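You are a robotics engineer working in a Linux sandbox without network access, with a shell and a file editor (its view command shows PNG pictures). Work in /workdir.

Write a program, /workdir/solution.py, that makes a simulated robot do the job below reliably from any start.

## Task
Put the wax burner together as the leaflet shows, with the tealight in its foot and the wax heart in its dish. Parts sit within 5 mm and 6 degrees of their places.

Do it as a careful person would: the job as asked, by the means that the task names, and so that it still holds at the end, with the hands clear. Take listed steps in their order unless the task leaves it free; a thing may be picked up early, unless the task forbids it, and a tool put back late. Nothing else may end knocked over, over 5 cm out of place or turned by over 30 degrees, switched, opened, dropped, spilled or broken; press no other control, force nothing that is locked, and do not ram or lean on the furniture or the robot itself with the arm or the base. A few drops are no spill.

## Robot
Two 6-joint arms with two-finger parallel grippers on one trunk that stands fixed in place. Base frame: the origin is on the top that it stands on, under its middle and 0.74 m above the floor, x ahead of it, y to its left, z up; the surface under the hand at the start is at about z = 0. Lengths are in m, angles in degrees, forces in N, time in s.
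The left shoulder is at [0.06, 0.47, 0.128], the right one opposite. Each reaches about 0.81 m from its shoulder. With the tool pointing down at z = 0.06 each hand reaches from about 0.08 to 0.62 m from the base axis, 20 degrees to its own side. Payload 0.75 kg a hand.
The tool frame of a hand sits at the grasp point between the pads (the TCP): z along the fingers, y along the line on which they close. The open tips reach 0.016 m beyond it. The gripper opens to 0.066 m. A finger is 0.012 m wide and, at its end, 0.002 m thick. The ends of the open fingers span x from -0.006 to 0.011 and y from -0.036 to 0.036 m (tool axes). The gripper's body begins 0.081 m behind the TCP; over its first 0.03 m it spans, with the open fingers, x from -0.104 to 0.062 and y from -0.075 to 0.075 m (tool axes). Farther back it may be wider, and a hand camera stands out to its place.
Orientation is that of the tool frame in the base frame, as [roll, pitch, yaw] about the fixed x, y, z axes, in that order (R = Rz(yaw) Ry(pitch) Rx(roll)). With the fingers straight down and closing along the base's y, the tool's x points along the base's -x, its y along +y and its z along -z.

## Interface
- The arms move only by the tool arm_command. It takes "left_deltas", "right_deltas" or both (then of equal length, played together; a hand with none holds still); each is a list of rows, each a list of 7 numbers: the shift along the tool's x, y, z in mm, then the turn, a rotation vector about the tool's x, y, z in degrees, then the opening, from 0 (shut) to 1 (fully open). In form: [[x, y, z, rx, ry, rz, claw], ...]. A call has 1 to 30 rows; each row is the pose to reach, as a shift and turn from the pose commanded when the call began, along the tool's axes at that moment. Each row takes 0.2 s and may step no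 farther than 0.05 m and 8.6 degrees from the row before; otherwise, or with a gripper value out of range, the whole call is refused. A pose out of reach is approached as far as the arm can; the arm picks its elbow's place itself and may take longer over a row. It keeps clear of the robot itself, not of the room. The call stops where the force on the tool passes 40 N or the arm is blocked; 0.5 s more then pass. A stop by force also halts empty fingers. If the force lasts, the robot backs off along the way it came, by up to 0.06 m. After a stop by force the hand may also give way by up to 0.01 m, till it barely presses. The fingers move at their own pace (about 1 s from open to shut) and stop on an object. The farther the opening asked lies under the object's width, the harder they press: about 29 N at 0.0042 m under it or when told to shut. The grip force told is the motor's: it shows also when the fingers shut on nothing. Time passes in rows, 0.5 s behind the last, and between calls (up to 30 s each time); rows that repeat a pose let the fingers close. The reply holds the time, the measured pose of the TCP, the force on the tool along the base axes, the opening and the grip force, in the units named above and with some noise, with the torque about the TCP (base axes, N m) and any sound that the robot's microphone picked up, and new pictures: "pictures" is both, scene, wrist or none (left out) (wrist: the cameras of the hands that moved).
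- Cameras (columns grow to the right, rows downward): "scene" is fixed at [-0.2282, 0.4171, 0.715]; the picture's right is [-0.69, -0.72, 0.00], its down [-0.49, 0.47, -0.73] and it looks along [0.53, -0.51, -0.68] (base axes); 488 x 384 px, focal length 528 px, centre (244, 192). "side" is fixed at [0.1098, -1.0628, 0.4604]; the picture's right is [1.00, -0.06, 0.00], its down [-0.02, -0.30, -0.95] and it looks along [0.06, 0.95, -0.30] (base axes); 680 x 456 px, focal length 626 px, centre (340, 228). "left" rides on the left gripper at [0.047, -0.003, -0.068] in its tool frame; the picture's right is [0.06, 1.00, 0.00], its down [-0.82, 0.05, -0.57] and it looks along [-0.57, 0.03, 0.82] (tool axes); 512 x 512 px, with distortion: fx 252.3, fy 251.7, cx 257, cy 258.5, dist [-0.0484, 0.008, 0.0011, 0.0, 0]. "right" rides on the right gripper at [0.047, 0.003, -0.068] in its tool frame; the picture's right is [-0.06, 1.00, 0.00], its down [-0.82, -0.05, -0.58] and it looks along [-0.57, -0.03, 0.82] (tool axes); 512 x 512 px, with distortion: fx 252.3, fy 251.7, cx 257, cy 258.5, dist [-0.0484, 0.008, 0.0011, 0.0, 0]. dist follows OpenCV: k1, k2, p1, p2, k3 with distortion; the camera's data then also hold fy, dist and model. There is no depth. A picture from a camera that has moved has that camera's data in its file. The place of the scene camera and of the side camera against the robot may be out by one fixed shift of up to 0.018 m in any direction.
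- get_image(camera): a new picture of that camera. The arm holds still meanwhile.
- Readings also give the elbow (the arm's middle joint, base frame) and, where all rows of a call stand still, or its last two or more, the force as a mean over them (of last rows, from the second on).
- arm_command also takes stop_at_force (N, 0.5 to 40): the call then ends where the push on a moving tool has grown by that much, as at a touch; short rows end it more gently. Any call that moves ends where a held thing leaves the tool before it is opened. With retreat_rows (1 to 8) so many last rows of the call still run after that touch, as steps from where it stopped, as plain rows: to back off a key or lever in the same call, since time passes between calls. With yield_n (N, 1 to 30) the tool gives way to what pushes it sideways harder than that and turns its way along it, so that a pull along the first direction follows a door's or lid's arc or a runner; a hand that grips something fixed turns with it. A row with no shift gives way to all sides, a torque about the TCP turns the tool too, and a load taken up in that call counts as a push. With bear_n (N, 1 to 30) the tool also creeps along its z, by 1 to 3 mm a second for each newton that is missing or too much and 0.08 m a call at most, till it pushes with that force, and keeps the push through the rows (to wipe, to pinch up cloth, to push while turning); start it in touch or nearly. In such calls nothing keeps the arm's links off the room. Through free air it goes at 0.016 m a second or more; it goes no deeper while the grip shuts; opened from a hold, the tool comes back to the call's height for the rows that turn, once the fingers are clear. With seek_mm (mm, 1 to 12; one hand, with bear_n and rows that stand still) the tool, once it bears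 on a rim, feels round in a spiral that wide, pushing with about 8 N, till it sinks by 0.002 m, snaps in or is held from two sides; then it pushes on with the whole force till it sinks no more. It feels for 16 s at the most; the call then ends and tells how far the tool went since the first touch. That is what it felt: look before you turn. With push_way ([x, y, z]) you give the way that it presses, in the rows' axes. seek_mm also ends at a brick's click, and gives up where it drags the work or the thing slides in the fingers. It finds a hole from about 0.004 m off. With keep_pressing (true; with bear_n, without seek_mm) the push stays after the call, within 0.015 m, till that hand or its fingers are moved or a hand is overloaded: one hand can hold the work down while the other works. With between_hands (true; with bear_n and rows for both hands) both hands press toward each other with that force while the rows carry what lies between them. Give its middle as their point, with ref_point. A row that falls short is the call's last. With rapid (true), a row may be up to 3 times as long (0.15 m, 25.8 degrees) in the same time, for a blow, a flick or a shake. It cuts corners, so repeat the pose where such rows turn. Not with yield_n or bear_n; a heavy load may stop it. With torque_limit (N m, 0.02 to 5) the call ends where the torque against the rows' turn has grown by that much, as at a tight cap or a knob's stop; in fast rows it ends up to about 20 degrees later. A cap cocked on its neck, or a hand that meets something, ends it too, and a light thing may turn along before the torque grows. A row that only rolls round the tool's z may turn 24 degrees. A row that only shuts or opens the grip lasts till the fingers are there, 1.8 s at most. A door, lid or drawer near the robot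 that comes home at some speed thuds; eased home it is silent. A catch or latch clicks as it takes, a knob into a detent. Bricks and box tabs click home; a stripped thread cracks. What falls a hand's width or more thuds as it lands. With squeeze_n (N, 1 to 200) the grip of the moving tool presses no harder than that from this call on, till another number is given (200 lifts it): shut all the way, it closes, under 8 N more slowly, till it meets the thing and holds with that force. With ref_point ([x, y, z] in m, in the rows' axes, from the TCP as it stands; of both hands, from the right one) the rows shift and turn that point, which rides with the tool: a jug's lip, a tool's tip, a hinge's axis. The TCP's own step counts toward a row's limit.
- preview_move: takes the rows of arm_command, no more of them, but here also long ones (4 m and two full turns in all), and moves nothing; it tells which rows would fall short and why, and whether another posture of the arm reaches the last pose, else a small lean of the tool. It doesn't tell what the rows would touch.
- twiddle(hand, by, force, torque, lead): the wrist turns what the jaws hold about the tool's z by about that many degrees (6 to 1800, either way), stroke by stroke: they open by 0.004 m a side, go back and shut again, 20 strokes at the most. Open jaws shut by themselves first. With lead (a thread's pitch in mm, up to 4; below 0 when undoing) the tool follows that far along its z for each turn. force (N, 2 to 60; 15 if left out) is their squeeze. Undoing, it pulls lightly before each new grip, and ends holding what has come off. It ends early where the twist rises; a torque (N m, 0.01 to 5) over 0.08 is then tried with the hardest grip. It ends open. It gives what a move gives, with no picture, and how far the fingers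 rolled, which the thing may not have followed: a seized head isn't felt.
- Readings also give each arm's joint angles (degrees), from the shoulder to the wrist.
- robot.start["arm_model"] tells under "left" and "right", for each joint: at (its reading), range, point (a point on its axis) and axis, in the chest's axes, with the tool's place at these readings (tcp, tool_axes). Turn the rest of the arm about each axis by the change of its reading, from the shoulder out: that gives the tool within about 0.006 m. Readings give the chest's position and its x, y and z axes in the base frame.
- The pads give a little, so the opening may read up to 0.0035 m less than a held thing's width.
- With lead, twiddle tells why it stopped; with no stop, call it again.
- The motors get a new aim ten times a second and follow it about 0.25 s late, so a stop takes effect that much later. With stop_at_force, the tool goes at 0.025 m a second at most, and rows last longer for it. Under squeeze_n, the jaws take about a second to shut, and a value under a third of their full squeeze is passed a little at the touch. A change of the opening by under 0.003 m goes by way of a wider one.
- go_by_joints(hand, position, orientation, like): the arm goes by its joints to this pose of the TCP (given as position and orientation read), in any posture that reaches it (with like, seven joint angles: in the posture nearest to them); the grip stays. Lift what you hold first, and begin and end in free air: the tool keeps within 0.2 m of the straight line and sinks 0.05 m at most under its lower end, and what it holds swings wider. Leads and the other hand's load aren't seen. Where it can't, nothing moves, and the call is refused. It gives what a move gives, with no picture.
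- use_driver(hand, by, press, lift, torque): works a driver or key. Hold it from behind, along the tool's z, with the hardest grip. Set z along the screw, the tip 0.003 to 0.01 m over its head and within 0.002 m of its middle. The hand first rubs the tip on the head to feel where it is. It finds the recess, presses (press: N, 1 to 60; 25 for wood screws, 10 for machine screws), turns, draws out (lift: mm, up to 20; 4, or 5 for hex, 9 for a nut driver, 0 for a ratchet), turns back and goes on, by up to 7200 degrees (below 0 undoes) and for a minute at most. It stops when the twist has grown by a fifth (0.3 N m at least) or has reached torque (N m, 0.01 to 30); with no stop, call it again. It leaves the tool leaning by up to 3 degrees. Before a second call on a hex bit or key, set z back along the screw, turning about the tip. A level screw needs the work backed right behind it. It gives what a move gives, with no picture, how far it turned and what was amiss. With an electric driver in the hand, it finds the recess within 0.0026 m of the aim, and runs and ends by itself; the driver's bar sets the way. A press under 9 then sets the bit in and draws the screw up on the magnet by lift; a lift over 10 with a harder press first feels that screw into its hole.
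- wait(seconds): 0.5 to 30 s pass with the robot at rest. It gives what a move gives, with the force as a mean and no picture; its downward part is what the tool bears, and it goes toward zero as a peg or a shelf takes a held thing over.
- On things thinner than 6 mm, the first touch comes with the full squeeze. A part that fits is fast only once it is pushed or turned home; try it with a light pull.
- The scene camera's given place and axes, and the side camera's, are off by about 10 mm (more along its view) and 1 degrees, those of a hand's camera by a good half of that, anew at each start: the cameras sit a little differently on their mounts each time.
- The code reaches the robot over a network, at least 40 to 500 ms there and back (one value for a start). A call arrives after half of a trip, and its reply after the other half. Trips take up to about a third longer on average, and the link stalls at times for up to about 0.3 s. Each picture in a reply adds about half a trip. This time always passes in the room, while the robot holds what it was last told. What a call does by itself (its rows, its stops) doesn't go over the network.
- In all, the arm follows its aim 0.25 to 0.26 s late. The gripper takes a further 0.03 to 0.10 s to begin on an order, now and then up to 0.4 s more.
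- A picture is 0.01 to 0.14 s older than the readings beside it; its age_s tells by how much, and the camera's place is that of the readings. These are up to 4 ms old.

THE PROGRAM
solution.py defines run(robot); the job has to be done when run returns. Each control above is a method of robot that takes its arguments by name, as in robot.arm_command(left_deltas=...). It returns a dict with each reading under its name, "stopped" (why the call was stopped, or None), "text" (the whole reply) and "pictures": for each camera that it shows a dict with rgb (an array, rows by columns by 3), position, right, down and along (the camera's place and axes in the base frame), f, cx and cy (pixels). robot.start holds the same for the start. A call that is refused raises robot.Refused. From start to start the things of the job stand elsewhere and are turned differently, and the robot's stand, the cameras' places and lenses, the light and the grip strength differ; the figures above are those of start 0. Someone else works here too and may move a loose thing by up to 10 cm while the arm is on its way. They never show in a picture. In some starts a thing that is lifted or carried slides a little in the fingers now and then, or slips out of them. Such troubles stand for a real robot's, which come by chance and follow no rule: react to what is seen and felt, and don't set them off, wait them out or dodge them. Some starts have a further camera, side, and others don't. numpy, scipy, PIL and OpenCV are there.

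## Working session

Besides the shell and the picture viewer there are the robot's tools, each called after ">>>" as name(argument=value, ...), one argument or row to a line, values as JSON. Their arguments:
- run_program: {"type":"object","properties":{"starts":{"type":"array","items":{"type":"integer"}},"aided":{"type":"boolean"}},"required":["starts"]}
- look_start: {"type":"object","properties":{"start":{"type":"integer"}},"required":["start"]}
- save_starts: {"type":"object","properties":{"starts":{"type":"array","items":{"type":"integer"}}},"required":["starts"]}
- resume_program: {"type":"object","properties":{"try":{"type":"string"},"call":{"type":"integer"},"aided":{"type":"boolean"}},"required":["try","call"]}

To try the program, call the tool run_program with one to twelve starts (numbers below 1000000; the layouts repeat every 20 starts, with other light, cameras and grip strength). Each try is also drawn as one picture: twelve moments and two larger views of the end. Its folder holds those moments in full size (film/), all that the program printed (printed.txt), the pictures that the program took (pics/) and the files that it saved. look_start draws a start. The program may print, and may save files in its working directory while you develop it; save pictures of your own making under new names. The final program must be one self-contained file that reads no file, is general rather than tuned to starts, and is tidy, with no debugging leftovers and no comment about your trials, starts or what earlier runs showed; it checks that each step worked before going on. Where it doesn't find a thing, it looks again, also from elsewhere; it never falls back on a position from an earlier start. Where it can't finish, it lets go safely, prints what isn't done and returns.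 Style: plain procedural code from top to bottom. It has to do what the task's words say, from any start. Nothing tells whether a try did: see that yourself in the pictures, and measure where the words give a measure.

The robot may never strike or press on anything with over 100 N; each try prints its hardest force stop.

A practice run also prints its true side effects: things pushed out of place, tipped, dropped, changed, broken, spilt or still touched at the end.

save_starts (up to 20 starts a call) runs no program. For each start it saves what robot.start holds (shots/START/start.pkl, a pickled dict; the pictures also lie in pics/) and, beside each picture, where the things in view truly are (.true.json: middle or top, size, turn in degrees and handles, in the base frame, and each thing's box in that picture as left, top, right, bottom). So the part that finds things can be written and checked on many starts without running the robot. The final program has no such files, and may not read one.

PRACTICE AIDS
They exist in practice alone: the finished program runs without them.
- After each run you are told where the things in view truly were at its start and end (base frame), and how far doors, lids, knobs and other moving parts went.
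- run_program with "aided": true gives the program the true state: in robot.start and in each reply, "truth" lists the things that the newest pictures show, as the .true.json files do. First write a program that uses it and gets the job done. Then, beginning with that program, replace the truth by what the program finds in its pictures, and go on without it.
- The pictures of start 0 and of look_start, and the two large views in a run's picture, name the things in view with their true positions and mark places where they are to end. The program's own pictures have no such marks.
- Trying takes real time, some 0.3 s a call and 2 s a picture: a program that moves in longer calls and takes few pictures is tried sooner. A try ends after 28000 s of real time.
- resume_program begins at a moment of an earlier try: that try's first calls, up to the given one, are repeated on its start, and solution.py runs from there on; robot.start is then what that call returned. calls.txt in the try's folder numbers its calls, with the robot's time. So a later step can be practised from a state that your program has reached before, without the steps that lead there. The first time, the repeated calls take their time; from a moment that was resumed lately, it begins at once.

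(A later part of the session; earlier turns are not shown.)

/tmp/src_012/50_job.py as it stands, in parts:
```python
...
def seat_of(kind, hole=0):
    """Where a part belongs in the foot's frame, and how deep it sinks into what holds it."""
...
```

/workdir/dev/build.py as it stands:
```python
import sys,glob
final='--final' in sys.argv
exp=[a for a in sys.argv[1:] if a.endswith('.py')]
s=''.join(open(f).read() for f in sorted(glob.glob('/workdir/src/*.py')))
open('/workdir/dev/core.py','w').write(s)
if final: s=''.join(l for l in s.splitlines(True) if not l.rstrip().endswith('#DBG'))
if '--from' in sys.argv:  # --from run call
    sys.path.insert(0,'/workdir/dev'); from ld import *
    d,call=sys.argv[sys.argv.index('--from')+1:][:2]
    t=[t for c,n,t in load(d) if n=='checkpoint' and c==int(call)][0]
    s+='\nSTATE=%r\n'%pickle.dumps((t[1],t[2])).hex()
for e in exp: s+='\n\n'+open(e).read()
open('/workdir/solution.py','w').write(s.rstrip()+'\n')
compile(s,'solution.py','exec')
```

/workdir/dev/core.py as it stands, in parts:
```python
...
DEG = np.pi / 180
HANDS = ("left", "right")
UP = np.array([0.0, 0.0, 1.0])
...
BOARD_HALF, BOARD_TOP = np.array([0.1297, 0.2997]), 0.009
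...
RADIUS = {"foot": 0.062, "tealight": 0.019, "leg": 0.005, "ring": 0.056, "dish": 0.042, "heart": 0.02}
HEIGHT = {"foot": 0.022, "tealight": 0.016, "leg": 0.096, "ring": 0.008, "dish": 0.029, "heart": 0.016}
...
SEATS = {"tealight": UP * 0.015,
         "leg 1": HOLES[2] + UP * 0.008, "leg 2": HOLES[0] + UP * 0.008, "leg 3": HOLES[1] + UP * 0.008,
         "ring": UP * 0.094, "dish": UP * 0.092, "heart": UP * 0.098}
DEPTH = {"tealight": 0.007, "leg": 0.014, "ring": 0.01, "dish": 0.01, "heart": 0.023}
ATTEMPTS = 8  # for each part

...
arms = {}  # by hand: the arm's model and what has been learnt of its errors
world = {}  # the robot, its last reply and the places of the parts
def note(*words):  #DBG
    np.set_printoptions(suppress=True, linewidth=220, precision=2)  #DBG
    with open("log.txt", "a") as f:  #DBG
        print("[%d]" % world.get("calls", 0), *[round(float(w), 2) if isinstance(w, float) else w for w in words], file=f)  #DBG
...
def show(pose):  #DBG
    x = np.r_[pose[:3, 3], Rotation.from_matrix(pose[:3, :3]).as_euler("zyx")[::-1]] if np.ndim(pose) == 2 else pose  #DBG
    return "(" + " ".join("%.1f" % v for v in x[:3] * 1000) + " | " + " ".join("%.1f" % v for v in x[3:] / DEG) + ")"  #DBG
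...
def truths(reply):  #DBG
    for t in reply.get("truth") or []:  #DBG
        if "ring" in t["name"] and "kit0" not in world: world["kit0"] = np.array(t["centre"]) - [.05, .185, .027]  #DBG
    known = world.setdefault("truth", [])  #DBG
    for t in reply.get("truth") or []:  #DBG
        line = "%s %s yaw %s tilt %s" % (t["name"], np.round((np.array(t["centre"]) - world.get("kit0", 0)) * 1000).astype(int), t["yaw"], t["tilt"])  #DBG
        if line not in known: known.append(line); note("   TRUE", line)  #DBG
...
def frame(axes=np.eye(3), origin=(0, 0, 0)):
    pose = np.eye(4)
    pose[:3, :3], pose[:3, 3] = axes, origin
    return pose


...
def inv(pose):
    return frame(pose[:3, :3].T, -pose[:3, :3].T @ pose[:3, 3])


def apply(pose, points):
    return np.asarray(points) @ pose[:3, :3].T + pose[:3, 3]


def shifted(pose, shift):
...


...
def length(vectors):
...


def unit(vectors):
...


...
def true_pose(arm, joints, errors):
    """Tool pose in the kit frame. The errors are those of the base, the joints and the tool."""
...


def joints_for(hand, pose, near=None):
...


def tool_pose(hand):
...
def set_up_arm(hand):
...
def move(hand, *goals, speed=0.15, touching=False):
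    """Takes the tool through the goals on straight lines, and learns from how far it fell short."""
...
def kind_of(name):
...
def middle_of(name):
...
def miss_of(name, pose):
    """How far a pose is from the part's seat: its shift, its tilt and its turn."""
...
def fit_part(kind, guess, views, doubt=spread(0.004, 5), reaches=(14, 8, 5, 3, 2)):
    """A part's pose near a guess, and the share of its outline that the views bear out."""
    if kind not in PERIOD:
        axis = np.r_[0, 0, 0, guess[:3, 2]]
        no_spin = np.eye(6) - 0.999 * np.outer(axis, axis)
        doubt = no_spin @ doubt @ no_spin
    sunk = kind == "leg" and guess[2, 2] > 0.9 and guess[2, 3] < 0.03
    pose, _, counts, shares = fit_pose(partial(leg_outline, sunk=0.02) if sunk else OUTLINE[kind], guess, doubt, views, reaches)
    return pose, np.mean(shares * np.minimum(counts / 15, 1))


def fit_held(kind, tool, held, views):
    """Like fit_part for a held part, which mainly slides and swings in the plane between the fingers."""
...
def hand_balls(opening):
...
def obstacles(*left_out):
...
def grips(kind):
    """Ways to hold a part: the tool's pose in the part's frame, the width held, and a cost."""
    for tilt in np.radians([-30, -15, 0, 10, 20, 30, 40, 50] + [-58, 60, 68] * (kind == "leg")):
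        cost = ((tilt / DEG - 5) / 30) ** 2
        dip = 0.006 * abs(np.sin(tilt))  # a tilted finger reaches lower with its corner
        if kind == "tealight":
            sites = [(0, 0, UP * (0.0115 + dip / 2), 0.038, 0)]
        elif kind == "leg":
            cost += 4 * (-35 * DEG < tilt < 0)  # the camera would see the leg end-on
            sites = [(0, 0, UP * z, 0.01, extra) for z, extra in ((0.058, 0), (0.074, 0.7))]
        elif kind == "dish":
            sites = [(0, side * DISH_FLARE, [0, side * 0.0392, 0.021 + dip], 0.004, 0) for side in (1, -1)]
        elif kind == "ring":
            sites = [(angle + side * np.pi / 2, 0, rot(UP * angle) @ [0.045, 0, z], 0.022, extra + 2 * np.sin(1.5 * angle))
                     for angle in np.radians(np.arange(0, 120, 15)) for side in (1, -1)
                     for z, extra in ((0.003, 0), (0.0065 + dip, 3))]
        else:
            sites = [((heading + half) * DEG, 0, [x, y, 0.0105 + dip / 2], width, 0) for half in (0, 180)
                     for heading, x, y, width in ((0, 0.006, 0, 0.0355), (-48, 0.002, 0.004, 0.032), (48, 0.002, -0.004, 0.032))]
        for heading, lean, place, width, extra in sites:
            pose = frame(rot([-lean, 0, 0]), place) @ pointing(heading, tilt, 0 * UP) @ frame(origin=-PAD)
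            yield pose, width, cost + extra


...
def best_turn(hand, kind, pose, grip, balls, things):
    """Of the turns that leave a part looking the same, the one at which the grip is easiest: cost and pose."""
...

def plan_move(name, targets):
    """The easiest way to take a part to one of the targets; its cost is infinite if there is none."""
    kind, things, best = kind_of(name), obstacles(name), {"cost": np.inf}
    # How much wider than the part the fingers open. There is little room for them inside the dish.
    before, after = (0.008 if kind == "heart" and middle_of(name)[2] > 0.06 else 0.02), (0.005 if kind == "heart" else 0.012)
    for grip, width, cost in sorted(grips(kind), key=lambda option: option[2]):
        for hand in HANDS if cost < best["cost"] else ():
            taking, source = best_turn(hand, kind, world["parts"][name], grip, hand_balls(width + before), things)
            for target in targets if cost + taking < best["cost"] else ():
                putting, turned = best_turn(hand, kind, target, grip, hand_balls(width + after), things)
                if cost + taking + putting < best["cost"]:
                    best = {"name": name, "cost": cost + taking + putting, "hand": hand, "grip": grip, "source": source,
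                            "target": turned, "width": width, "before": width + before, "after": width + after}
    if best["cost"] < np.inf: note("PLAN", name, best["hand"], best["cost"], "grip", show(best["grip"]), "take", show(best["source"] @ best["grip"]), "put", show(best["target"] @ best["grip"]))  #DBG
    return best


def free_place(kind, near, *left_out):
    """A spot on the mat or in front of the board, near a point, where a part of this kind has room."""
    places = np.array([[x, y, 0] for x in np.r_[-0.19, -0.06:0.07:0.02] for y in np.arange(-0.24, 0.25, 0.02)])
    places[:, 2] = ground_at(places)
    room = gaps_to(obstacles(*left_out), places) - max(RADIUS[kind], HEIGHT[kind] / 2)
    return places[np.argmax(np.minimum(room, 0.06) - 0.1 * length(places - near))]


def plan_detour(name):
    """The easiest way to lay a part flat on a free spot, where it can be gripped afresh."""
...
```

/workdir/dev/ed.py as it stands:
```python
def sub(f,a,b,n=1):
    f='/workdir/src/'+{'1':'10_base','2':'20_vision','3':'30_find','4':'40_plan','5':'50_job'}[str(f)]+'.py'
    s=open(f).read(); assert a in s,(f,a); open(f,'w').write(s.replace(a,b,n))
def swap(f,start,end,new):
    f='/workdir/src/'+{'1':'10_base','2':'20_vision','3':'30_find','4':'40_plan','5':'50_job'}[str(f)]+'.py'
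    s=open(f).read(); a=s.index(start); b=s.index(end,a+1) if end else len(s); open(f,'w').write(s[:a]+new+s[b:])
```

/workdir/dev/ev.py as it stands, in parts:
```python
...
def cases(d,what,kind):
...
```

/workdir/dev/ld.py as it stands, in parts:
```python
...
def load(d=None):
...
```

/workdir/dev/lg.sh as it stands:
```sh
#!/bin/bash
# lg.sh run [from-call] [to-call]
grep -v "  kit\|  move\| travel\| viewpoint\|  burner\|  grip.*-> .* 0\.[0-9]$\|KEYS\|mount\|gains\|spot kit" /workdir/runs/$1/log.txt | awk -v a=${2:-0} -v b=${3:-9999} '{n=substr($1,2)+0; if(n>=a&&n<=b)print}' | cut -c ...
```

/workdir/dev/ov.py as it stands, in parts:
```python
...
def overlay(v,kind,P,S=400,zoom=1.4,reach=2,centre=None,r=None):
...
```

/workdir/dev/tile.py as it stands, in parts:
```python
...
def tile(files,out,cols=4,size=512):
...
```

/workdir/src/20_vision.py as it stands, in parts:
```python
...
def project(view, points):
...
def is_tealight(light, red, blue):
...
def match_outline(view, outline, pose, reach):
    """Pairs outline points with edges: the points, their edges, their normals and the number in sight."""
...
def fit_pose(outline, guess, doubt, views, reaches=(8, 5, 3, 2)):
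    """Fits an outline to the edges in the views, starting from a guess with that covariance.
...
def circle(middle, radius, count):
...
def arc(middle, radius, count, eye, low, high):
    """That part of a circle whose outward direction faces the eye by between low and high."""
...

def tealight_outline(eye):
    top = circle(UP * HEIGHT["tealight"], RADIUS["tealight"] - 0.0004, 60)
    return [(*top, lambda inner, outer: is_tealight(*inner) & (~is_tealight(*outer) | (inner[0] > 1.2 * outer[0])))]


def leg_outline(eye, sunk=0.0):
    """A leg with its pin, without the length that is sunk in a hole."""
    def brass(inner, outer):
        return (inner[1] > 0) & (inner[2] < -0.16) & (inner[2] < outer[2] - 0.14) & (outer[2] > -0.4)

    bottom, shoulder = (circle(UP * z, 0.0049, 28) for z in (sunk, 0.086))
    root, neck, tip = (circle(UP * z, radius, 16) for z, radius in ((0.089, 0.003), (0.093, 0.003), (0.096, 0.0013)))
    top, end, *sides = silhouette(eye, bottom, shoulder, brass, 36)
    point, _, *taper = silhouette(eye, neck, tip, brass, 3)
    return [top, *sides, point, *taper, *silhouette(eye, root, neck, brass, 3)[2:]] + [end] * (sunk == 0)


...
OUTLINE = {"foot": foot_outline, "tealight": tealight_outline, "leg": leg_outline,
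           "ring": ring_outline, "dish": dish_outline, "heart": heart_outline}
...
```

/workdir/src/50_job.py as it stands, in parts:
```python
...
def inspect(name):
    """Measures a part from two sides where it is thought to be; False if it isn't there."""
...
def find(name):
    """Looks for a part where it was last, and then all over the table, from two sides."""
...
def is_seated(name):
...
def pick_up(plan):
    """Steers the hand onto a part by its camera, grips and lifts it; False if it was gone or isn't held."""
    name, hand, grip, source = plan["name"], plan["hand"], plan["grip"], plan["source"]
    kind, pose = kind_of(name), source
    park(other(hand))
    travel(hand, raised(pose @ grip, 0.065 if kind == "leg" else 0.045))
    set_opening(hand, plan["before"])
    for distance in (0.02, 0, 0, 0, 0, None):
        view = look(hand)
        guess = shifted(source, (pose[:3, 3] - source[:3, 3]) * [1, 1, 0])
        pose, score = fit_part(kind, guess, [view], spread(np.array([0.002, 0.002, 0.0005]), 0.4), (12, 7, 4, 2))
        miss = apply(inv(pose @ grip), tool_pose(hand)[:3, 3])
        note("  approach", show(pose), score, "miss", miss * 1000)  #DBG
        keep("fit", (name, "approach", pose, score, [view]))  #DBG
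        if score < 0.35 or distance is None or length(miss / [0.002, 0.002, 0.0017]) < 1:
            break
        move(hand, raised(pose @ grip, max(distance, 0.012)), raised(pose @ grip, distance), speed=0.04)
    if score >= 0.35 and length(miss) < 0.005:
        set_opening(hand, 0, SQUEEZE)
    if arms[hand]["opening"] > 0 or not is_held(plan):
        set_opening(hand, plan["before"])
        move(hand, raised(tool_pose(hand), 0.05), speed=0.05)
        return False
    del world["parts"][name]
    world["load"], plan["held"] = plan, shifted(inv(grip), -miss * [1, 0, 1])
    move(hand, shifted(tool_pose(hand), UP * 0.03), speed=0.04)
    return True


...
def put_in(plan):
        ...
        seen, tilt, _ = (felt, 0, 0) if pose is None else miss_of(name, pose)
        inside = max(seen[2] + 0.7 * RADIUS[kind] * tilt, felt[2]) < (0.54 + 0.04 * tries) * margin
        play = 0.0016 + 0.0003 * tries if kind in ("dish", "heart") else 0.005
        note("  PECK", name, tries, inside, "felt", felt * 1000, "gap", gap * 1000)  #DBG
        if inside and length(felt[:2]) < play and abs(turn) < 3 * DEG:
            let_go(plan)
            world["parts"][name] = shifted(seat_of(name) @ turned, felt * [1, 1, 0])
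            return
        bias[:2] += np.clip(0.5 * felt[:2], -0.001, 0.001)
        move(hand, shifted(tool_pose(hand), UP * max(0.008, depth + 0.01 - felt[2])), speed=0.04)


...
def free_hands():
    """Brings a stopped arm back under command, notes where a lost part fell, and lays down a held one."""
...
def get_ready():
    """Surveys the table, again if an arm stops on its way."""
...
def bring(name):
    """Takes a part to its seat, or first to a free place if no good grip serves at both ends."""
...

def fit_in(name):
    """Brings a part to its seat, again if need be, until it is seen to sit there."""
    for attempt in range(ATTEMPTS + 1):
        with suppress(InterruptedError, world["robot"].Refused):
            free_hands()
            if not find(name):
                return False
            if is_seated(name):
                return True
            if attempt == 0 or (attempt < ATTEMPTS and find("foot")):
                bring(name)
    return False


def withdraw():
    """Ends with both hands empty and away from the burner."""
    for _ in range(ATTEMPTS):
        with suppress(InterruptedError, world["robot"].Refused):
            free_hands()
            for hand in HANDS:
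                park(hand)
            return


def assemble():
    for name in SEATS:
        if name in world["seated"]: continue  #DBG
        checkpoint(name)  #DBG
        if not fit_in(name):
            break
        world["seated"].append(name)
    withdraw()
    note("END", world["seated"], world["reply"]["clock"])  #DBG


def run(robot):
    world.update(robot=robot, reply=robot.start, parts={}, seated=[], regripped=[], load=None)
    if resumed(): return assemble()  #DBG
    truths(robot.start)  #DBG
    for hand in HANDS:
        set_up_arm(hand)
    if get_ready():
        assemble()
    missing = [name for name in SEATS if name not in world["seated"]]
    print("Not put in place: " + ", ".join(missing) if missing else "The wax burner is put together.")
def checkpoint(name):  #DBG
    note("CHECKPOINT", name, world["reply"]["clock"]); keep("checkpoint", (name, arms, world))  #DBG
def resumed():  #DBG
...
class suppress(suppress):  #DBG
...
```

```bash
cd /workdir/dev && W=140 ./lg.sh 016_start113 222 330 | grep -v "approach\|grip" | sed 's/ slid.*//; s/ take .*//'; echo; W=150 ./lg.sh 016_start106 72 104 | grep -v "approach" | tail -18;  W=150 ./lg.sh 016_start207 34 50 | grep -v approach
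```

```text
[224] DROP ring 2 22 (50.7 186.8 69.5 | -0.1 0.1 30.5)
[226] STOP InterruptedError dropped
[233]    TRUE wooden ring [ 51 187  27] yaw -60.0 tilt 0
[235] INSPECT ring (50.5 186.8 22.7 | 0.3 -0.1 30.3) 0.82
[252]    TRUE wooden ring [  0  -1 137] yaw -90.0 tilt 0
[253]   WATCH ring [-1.19 -0.34 30.35] 1.54 -0.92 score 0.67
[256]    TRUE brass leg [47 -1 65] yaw -90.0 tilt 0
[256]    TRUE wooden ring [  1  -1 108] yaw -90.0 tilt 1
[257]   WATCH ring [ 0.24 -0.59  1.07] 0.38 -0.22 score 0.77
[257]   PECK ring 0 True felt [ 0.11 -0.66  1.28] gap 6.0
[264]    TRUE brass leg [-23 -41  65] yaw -90.0 tilt 0
[264]    TRUE wooden ring [  1  -1 107] yaw -90.0 tilt 0
[266] INSPECT ring (0.7 -0.7 101.8 | -0.1 -0.2 0.5) 0.84
[266] SEATED? ring [ 0.4  -0.54 -1.21] 0.25 0.26
[266] CHECKPOINT dish 725.4
[271] INSPECT dish (65.1 -270.2 9.6 | 0.2 0.0 0.0) 0.92
[281] DROP dish 27 38 (16.5 -75.1 125.9 | -1.7 0.4 50.2)
[283] STOP InterruptedError dropped
[290]    TRUE green wax dish [ 14 -82  36] yaw 53.0 tilt 28
[292] INSPECT dish (13.8 -75.7 23.7 | 27.8 2.7 49.3) 0.92
[313]    TRUE white tealight [ 0 -1 32] yaw -31.0 tilt 0
[313]    TRUE brass leg [48  1 65] yaw -91.0 tilt 3
[313]    TRUE brass leg [-20  41  65] yaw -103.0 tilt 4
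[313]    TRUE wooden ring [-4 -3 77] yaw -107.0 tilt 52
[313]    TRUE green wax dish [  1  -2 146] yaw 34.0 tilt 4
[314]   WATCH dish [ 2.21 -1.68 31.12] 4.73 0.0 score 0.59
[317]    TRUE brass leg [-24 -43  65] yaw -91.0 tilt 4
[317]    TRUE brass leg [50  2 65] yaw -91.0 tilt 6
[317]    TRUE brass leg [-20  42  65] yaw -104.0 tilt 6
[317]    TRUE wooden ring [-2 -2 76] yaw -110.0 tilt 49
[317]    TRUE green wax dish [  3   1 130] yaw 33.0 tilt 13
[318]    TRUE wooden ring [-2 -2 75] yaw -110.0 tilt 49
[318]    TRUE green wax dish [  2   1 130] yaw 33.0 tilt 13
[318]   WATCH dish [ 4.8   7.82 12.87] 12.35 -0.0 score 0.45
[318]   PECK dish 0 False felt [ 1.89 -0.89  6.21] gap 7.35
[320]    TRUE brass leg [-23 -43  65] yaw -92.0 tilt 3
[320]    TRUE brass leg [49  2 65] yaw -90.0 tilt 4
[320]    TRUE brass leg [-21  41  65] yaw -105.0 tilt 4
[320]    TRUE wooden ring [-3 -3 77] yaw -109.0 tilt 51
[320]    TRUE green wax dish [  2   0 134] yaw 32.0 tilt 7
[321]    TRUE green wax dish [  2   1 134] yaw 32.0 tilt 7
[321]   WATCH dish [ 1.68  2.92 18.83] 6.46 -0.0 score 0.57
[324]    TRUE brass leg [-24 -43  65] yaw -93.0 tilt 4
[324]    TRUE brass leg [50  2 65] yaw -90.0 tilt 6
[324]    TRUE brass leg [-20  42  65] yaw -105.0 tilt 6
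[324]    TRUE green wax dish [  1   0 130] yaw 32.0 tilt 11
[325]   WATCH dish [ 2.92  6.5  12.42] 10.67 0.0 score 0.44
[325]   PECK dish 1 False felt [ 0.52 -0.54  7.36] gap 7.22
[327]    TRUE brass leg [-23 -43  65] yaw -93.0 tilt 3
[327]    TRUE brass leg [49  2 65] yaw -90.0 tilt 5
[327]    TRUE wooden ring [-3 -2 76] yaw -108.0 tilt 50
[327]    TRUE green wax dish [  0   1 134] yaw 33.0 tilt 6
[328]   WATCH dish [-1.08  3.33 19.42] 7.54 0.0 score 0.52

[83]   WATCH tealight [-0.86  1.27 14.91] 6.58 -0.0 score 0.9 slid (-0.7 1.7 -0.0 | 6.8 1.0 0.0) w 36.8
[86]    TRUE white tealight [ 0  1 34] yaw 36.0 tilt 8
[87]    TRUE white tealight [ 0  1 35] yaw 36.0 tilt 8
[87]   WATCH tealight [-0.46  1.25  3.16] 6.57 -0.0 score 0.88 slid (0.1 1.9 -0.0 | 6.4 -0.0 -0.0) w 36.8
[87]   PECK tealight 1 False felt [-0.57 -0.68  3.18] gap -2.45
[89]    TRUE white tealight [-1  1 47] yaw 36.0 tilt 8
[90]   WATCH tealight [-1.43  0.78 15.99] 6.03 0.0 score 0.83 slid (-0.1 1.5 0.0 | 5.9 0.0 -0.0) w 36.8
[94]   WATCH tealight [-0.5  -0.04  3.39] 4.83 -0.0 score 0.83 slid (0.2 0.4 0.6 | 4.4 -1.7 -0.0) w 37.0
[94]   PECK tealight 2 False felt [-0.65 -0.43  2.82] gap -1.3
[96]    TRUE white tealight [ 0  0 47] yaw 36.0 tilt 8
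[97]   WATCH tealight [-0.83 -0.1  16.31] 4.6 0.0 score 0.8 slid (0.2 0.4 0.6 | 4.2 -1.4 -0.0) w 37.0
[100]    TRUE white tealight [ 1  3 36] yaw 34.0 tilt 10
[100]    TRUE burner foot [ 0  1 20] yaw -90.0 tilt 0
[101]   WATCH tealight [0.53 2.49 5.82] 6.75 -0.0 score 0.83 slid (0.2 0.8 0.5 | 6.2 -1.7 -0.0) w 37.0
[101]   PECK tealight 3 False felt [0.37 1.71 5.35] gap -3.07
[103]    TRUE white tealight [ 1  3 46] yaw 34.0 tilt 10
[104]   WATCH tealight [ 0.16  2.2  15.84] 6.78 -0.0 score 0.79 slid (0.4 0.9 0.3 | 6.3 -2.4 -0.0) w 37.0
[104]   UNFIT -16.41
[34] INSPECT tealight (-129.6 102.8 9.9 | 0.5 -30.4 -0.1) 0.82
[34] PLAN tealight right 5.25 grip (8.1 0.0 21.0 | -180.0 -30.0 180.0) take (-134.2 98.5 31.6 | -164.9 3.8 -154.3) put (7.8 2.1 45.0 | 171.5 -28.9 162
[44]   grip right 0.0 -> 36.9 21.0
[49]    TRUE white tealight [ 1 -1 56] yaw -78.0 tilt 1
[50]   WATCH tealight [ 5.48  0.71 29.78] 23.41 -0.0 score 0.81 slid (4.2 1.2 2.8 | 6.8 -21.9 0.2) w 36.9
[50]   UNFIT -8.08
```

```bash
cd /workdir/dev && export OMP_NUM_THREADS=1 && cat > tb.py <<'E'
from ev import *; import os
runs=[d for d in sorted(os.listdir('../runs')) if d[:3] in('014','015','016') and d[-3:] not in('t22','t33')]
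for what in('inspect','approach'):
  B={}
  for d in runs:
    for c,t,views,tr in cases(d,what,'tealight'):
        if tr[4]>0 or t[3]<.6: continue
        z=.0094 if tr[2][2]<.02 else .0242
        if tr[2][2]<.012: continue
        P=frame(origin=[*tr[2][:2],z])
        for v in views:
            eye=apply(inv(P),v['camera'][:3,3]); pts,hits,nrm,n=match_outline(v,tealight_outline,P,5)
            out=unit(pts*[1,1,0]); px=project(v,apply(P,pts)); s=((project(v,apply(P,pts+1e-3*out))-px)*nrm).sum(1)
            r=((hits-px)*nrm).sum(1)/s; ang=np.arccos(out@unit(eye*[1,1,0]))/DEG
            B.setdefault(z,[]).append([np.median(r[(ang>=a)&(ang<a+30)]) if ((ang>=a)&(ang<a+30)).sum()>2 else np.nan for a in range(0,180,30)])
  for z in B: print(what,z,len(B[z]),'near..far',np.nanmean(B[z],0).round(2),'sd',np.nanstd(B[z],0).round(2))
E
python3 tb.py; python3 - <<'E'
from ev import *
ims=[]
for d,cs in (('016_start106',(83,94)),('016_start113',(70,71,72,73,74,75)),('015_start30',(54,55,56,57))):
  for c,t,views,tr in cases(d,'watch','tealight'):
    if c in cs and len(ims)<8: print(d,c,tr[2:]); ims+=[overlay(dict(v,image=v['image']*1.3),'tealight',t[2],320,1.5) for v in views]
tile(ims,'../tmp/t.png',4,320)
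E
```

```text
inspect 0.0094 46 near..far [ 0.33  0.32  0.26 -0.06 -0.32 -0.4 ] sd [0.42 0.31 0.18 0.39 0.62 0.78]
inspect 0.0242 50 near..far [ 0.36  0.34  0.29 -0.24 -0.53 -0.76] sd [0.56 0.6  0.27 0.52 0.91 0.85]
approach 0.0094 63 near..far [-0.04  0.15  0.29  0.09 -0.34 -0.61] sd [0.42 0.31 0.16 0.41 0.49 0.52]
approach 0.0242 3 near..far [-2.33 -1.71  0.    1.82  2.91   nan] sd [0.   0.11 0.12 0.2  0.    nan]
016_start106 83 (array([0.  , 0.  , 0.05]), 127.0, 10.0)
016_start106 94 (array([-0.  ,  0.  ,  0.05]), 126.0, 8.0)
016_start113 75 (array([0.  , 0.  , 0.06]), 62.0, 1.0)
015_start30 55 (array([ 0.  , -0.  ,  0.04]), 150.0, 5.0)/workdir/dev/tb.py:16: RuntimeWarning: Mean of empty slice
  for z in B: print(what,z,len(B[z]),'near..far',np.nanmean(B[z],0).round(2),'sd',np.nanstd(B[z],0).round(2))
numpy/lib/_nanfunctions_impl.py:2015: RuntimeWarning: Degrees of freedom <= 0 for slice.
  var = nanvar(a, axis=axis, dtype=dtype, out=out, ddof=ddof,
```

View /workdir/tmp/t.png

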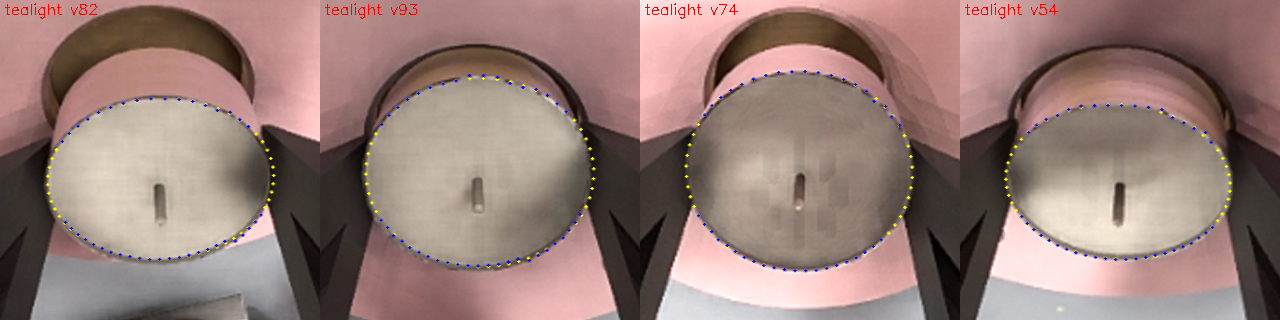

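```bash
cd /workdir/dev && export OMP_NUM_THREADS=1 && cat > tc.py <<'E'
from ev import *; import os
runs=[d for d in sorted(os.listdir('../runs')) if d[:3]>='014' and d not in('015_start22','015_start33')]
R=[]
for d in runs:
    K=load(d); last=-9
    for c,t,views,tr in cases(d,'watch','tealight'):
        if tr[2][2]<.044 or tr[4]>2: continue
        a=views[0]['arm']; tool=true_pose(a,a['joints'],a['errors']); P=frame(origin=tr[2]-UP*.008)
        Q,s=fit_held('tealight',tool,inv(tool)@P,views[:1])
        u=unit((views[0]['camera'][:3,3]-P[:3,3])*[1,1,0]); w=np.cross(UP,u); e=(Q[:3,3]-P[:3,3])*1000
        R.append([e@u,e@w,e[2],Q[:3,2]@u/DEG,Q[:3,2]@w/DEG,s])
R=np.array(R); print(len(R),'bottom toward cam, side, z, tilt u,w, score\n mean',R.mean(0).round(2),'sd',R.std(0).round(2),'max',abs(R).max(0).round(1),R[:,5].min().round(2))
E
python3 tc.py; python3 - <<'E'
from ed import *
swap(2,"def tealight_outline","def leg_outline",'''def tealight_outline(eye, hovering=False):
    """The wax. The shiny cup's lower edge shows only while it hovers over the dark recess."""
    edges = [(*circle(UP * 0.0154, 0.0187, 60),
              lambda inner, outer: is_tealight(*inner) & (~is_tealight(*outer) | (inner[0] > 1.2 * outer[0]))),
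             (*arc(0 * UP, RADIUS["tealight"], 90, eye, 0.25, 1), lambda inner, outer: inner[0] > 1.5 * outer[0])]
    return edges if hovering else edges[:1]


''')
sub(3,'''    sunk = kind == "leg" and guess[2, 2] > 0.9 and guess[2, 3] < 0.03
    pose, _, counts, shares = fit_pose(partial(leg_outline, sunk=0.02) if sunk else OUTLINE[kind], guess, doubt, views, reaches)
''','''    outline, over_foot = OUTLINE[kind], guess[2, 3] - BOARD_TOP - HEIGHT["foot"]
    if kind == "leg" and guess[2, 2] > 0.9 and over_foot < 0:
        outline = partial(outline, sunk=0.02)
    elif kind == "tealight" and over_foot > 0.003:
        outline = partial(outline, hovering=True)
    pose, _, counts, shares = fit_pose(outline, guess, doubt, views, reaches)
''')
E
python3 build.py exp_drop.py; python3 tc.py
```

```text
22 bottom toward cam, side, z, tilt u,w, score
 mean [ 0.46 -0.24  1.42  1.26  0.65  0.88] sd [1.41 0.63 1.08 4.75 1.79 0.07] max [ 4.8  1.8  5.2 21.4  4.5  1. ] 0.72
22 bottom toward cam, side, z, tilt u,w, score
 mean [-0.24 -0.27  0.87  0.98  0.96  0.91] sd [0.79 0.56 0.85 2.11 1.39 0.07] max [1.5 1.8 2.9 4.1 4.5 1. ] 0.74
```

```bash
cd /workdir/dev && export OMP_NUM_THREADS=1 && python3 - <<'E'
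from ed import *
sub(4,'''            sites = [(0, 0, UP * z, 0.01, extra) for z, extra in ((0.058, 0), (0.074, 0.7))]
''','''            back = -0.0035 * np.sign(tilt) * (abs(tilt) > 35 * DEG)  # keeps the fingers off the ground if it lies
            sites = [(0, 0, [back, 0, z], 0.01, extra) for z, extra in ((0.058, 0), (0.074, 0.7), (0.042, 1))]
''')
sub(4,"[-58, 60, 68] * (kind","[-58, -45, 60, 68] * (kind")
swap(4,"def plan_move","def free_place",'''def plan_move(name, targets):
    """The easiest way to take a part to one of the targets; its cost is infinite if there is none."""
    kind, things, best = kind_of(name), obstacles(name), {"cost": np.inf}
    # The fingers open less wide where there is little room for them, as inside the dish.
    options = [(cost + extra, hand, grip, width, width + spare, width + (0.005 if kind == "heart" else 0.012))
               for grip, width, cost in grips(kind) for spare, extra in ((0.02, 0), (0.008, 0.7)) for hand in HANDS]
    for cost, hand, grip, width, before, after in sorted(options, key=lambda option: option[0]):
        if cost >= best["cost"]:
            break
        taking, source = best_turn(hand, kind, world["parts"][name], grip, hand_balls(before), things)
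        for target in targets if cost + taking < best["cost"] else ():
            putting, turned = best_turn(hand, kind, target, grip, hand_balls(after), things)
            if cost + taking + putting < best["cost"]:
                best = {"name": name, "cost": cost + taking + putting, "hand": hand, "grip": grip, "source": source,
                        "target": turned, "width": width, "before": before, "after": after}
    if best["cost"] < np.inf: note("PLAN", name, best["hand"], best["cost"], "grip", show(best["grip"]), "open", best["before"] * 1000, "take", show(best["source"] @ best["grip"]), "put", show(best["target"] @ best["grip"]))  #DBG
    return best


''')
sub(5,'''    move(hand, shifted(tool_pose(hand), UP * 0.03), speed=0.04)
    return True
''','''    outward = (pose[:3, 3] - middle_of("foot")) * [1, 1, 0]
    under_ring = "ring" in world["seated"] and length(outward) > 0.05
    aside = unit(outward) * max(0, RADIUS["ring"] + RADIUS[kind] + 0.015 - length(outward)) * under_ring
    move(hand, *(shifted(tool_pose(hand), aside + UP * height) for height in (0.008, 0.03)), speed=0.04)
    return True
''')
sub(5,'''        bias[:2] += np.clip(0.5 * felt[:2], -0.001, 0.001)
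''','''        if kind in ("tealight", "dish") and tilt > 3.5 * DEG:
            bias[:2] -= 0.0008 * unit(pose[:2, 2])  # the side that stands up is the one on the rim
        else:
            bias[:2] += np.clip(0.5 * felt[:2], -0.001, 0.001)
''')
swap(5,"def fit_in(name):","def withdraw",'''def has_support(name):
    """Looks whether the foot and the parts that are to bear this one are still in place."""
    covered = length(miss_of(name, world["parts"][name])[0]) < 0.04
    supports = [] if covered else SUPPORTS.get(name, [])
    if not find("foot"):
        return False
    shifted_ones = [support for support in supports if not (inspect(support) and is_seated(support))]
    world["seated"] = [part for part in world["seated"] if part not in shifted_ones]
    return not shifted_ones


def still_to_do():
    return [name for name in SEATS if name not in world["seated"]]


def assemble():
    """Works through the leaflet. Each part is brought again, if need be, until it is seen in its seat."""
    rounds, brought = [], []
    while still_to_do() and rounds.count(still_to_do()[0]) <= ATTEMPTS:
        name = still_to_do()[0]
        if name not in rounds: checkpoint(name)  #DBG
        rounds.append(name)
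        with suppress(InterruptedError, world["robot"].Refused):
            free_hands()
            if not find(name):
                return
            if is_seated(name):
                world["seated"].append(name)
            elif rounds.count(name) <= ATTEMPTS and (name not in brought or has_support(name)):
                brought.append(name)
                bring(name)


''')
s=open('/workdir/src/50_job.py').read(); a=s.rindex("def assemble():"); b=s.index("def checkpoint")
open('/workdir/src/50_job.py','w').write(s[:a]+'''def run(robot):
    world.update(robot=robot, reply=robot.start, parts={}, seated=[], regripped=[], load=None)
    if resumed(): assemble(); withdraw(); return print(still_to_do())  #DBG
    truths(robot.start)  #DBG
    for hand in HANDS:
        set_up_arm(hand)
    if get_ready():
        assemble()
        withdraw()
    note("END", world["seated"], world["reply"]["clock"])  #DBG
    print("Not put in place: " + ", ".join(still_to_do()) if still_to_do() else "The wax burner is put together.")
'''+s[b:])
sub(1,'''ATTEMPTS = 8''','''SUPPORTS = {"ring": ["leg 1", "leg 2", "leg 3"], "dish": ["ring"], "heart": ["dish"]}
ATTEMPTS = 8''')
E
python3 build.py exp_drop.py; cat > rp.py <<'E'
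# rp.py name runs... : replan from the last inspected pose
from ov import *; import time
def restore(d,name):
    K=load(d); t=[t for c,n,t in K if n=='checkpoint' and t[0]==name][-1]; arms.update(t[1]); world.update(t[2])
    world['parts'][name]=[t[2] for c,n,t in K if n=='fit' and t[0]==name and t[1]=='inspect' and t[3]>.55][-1]
if __name__=='__main__':
  name=sys.argv[1]
  for d in sys.argv[2:]:
    restore(d,name); t0=time.time(); print(d,show(world['parts'][name]))
    for p in (plan_move(name,[seat_of(name)]),plan_detour(name)):
        print('  ',round(p['cost'],1),*((p['hand'],show(p['grip']),p['before'],*[(joints_for(p['hand'],p[k]@p['grip'])/DEG).round() for k in('source','target')]) if p['cost']<99 else ()),'%.0fs'%(time.time()-t0))
E
python3 rp.py "leg 2" 016_start201 016_start207 016_start212
```

```text
016_start201 (158.3 11.1 6.1 | 90.5 0.1 -0.2)
   inf 3s
   inf 3s
016_start207 (-38.2 145.2 14.8 | -90.4 7.6 7.7)
   8.6 left (-10.0 0.0 83.4 | -180.0 50.0 180.0) 0.018000000000000002 [-39. -69. 123. -65.  42. -72.] [-49. -40.  59. -52.  64.  91.] 5s
   9.7 left (-10.0 0.0 83.4 | -180.0 50.0 180.0) 0.018000000000000002 [-39. -69. 123. -65.  42. -72.] [-113.  -59.  107.   42.   66.   40.] 5s
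016_start212 (-40.4 69.4 13.7 | -89.4 -10.4 -10.2)
   14.7 left (14.4 0.0 45.3 | -180.0 -58.0 180.0) 0.018000000000000002 [-51. -66. 114. -57.  36.  68.] [-76. -53.  97.  93.  37.  58.] 3s
   13.5 left (14.4 0.0 45.3 | -180.0 -58.0 180.0) 0.018000000000000002 [-51. -66. 114. -57.  36.  68.] [-69. -63. 110. -32.  62. 130.] 3s
```

```bash
cd /workdir && ls dev src runs | head -100 && wc -l src/*.py solution.py
```

```text
dev:
ba.py
build.py
chroma.py
core.py
crop.py
ed.py
ev.py
ew.py
exp1.py
exp2.py
exp3.py
exp4.py
exp5.py
exp6.py
exp7.py
exp8.py
exp_drop.py
fing.py
fits.py
gr.py
kin0.py
kinfit.py
kinfit2.py
lag.py
ld.py
lg.sh
lib0.py
m1.py
m2.py
mont.py
mt.py
mv.py
ov.py
pl.py
plot.py
press_snippet.txt
rp.py
seat.py
slid.sh
sp.py
sum.sh
t1.py
t2.py
tb.py
tc.py
tile.py
truth.py
vis0.py

runs:
002_start0
003_start0
003_start1
004_start0
004_start1
004_start18
004_start2
005_start2
006_start0
007_start0
008_start1
008_start11
008_start13
008_start18
008_start3
008_start7
009_start11
010_start11
010_start4
011_start0
012_start0
012_start12
013_start1
013_start12
013_start4
013_start7
014_start1
014_start14
014_start16
014_start17
014_start18
014_start19
014_start4
014_start9
015_start20
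015_start22
015_start23
015_start25
015_start26
015_start27
015_start28
015_start30
015_start31
015_start33
015_start34
015_start35
016_start100
016_start106
016_start113
   341 src/10_base.py
   416 src/20_vision.py
   127 src/30_find.py
   212 src/40_plan.py
   301 src/50_job.py
  1415 solution.py
  2812 total
```

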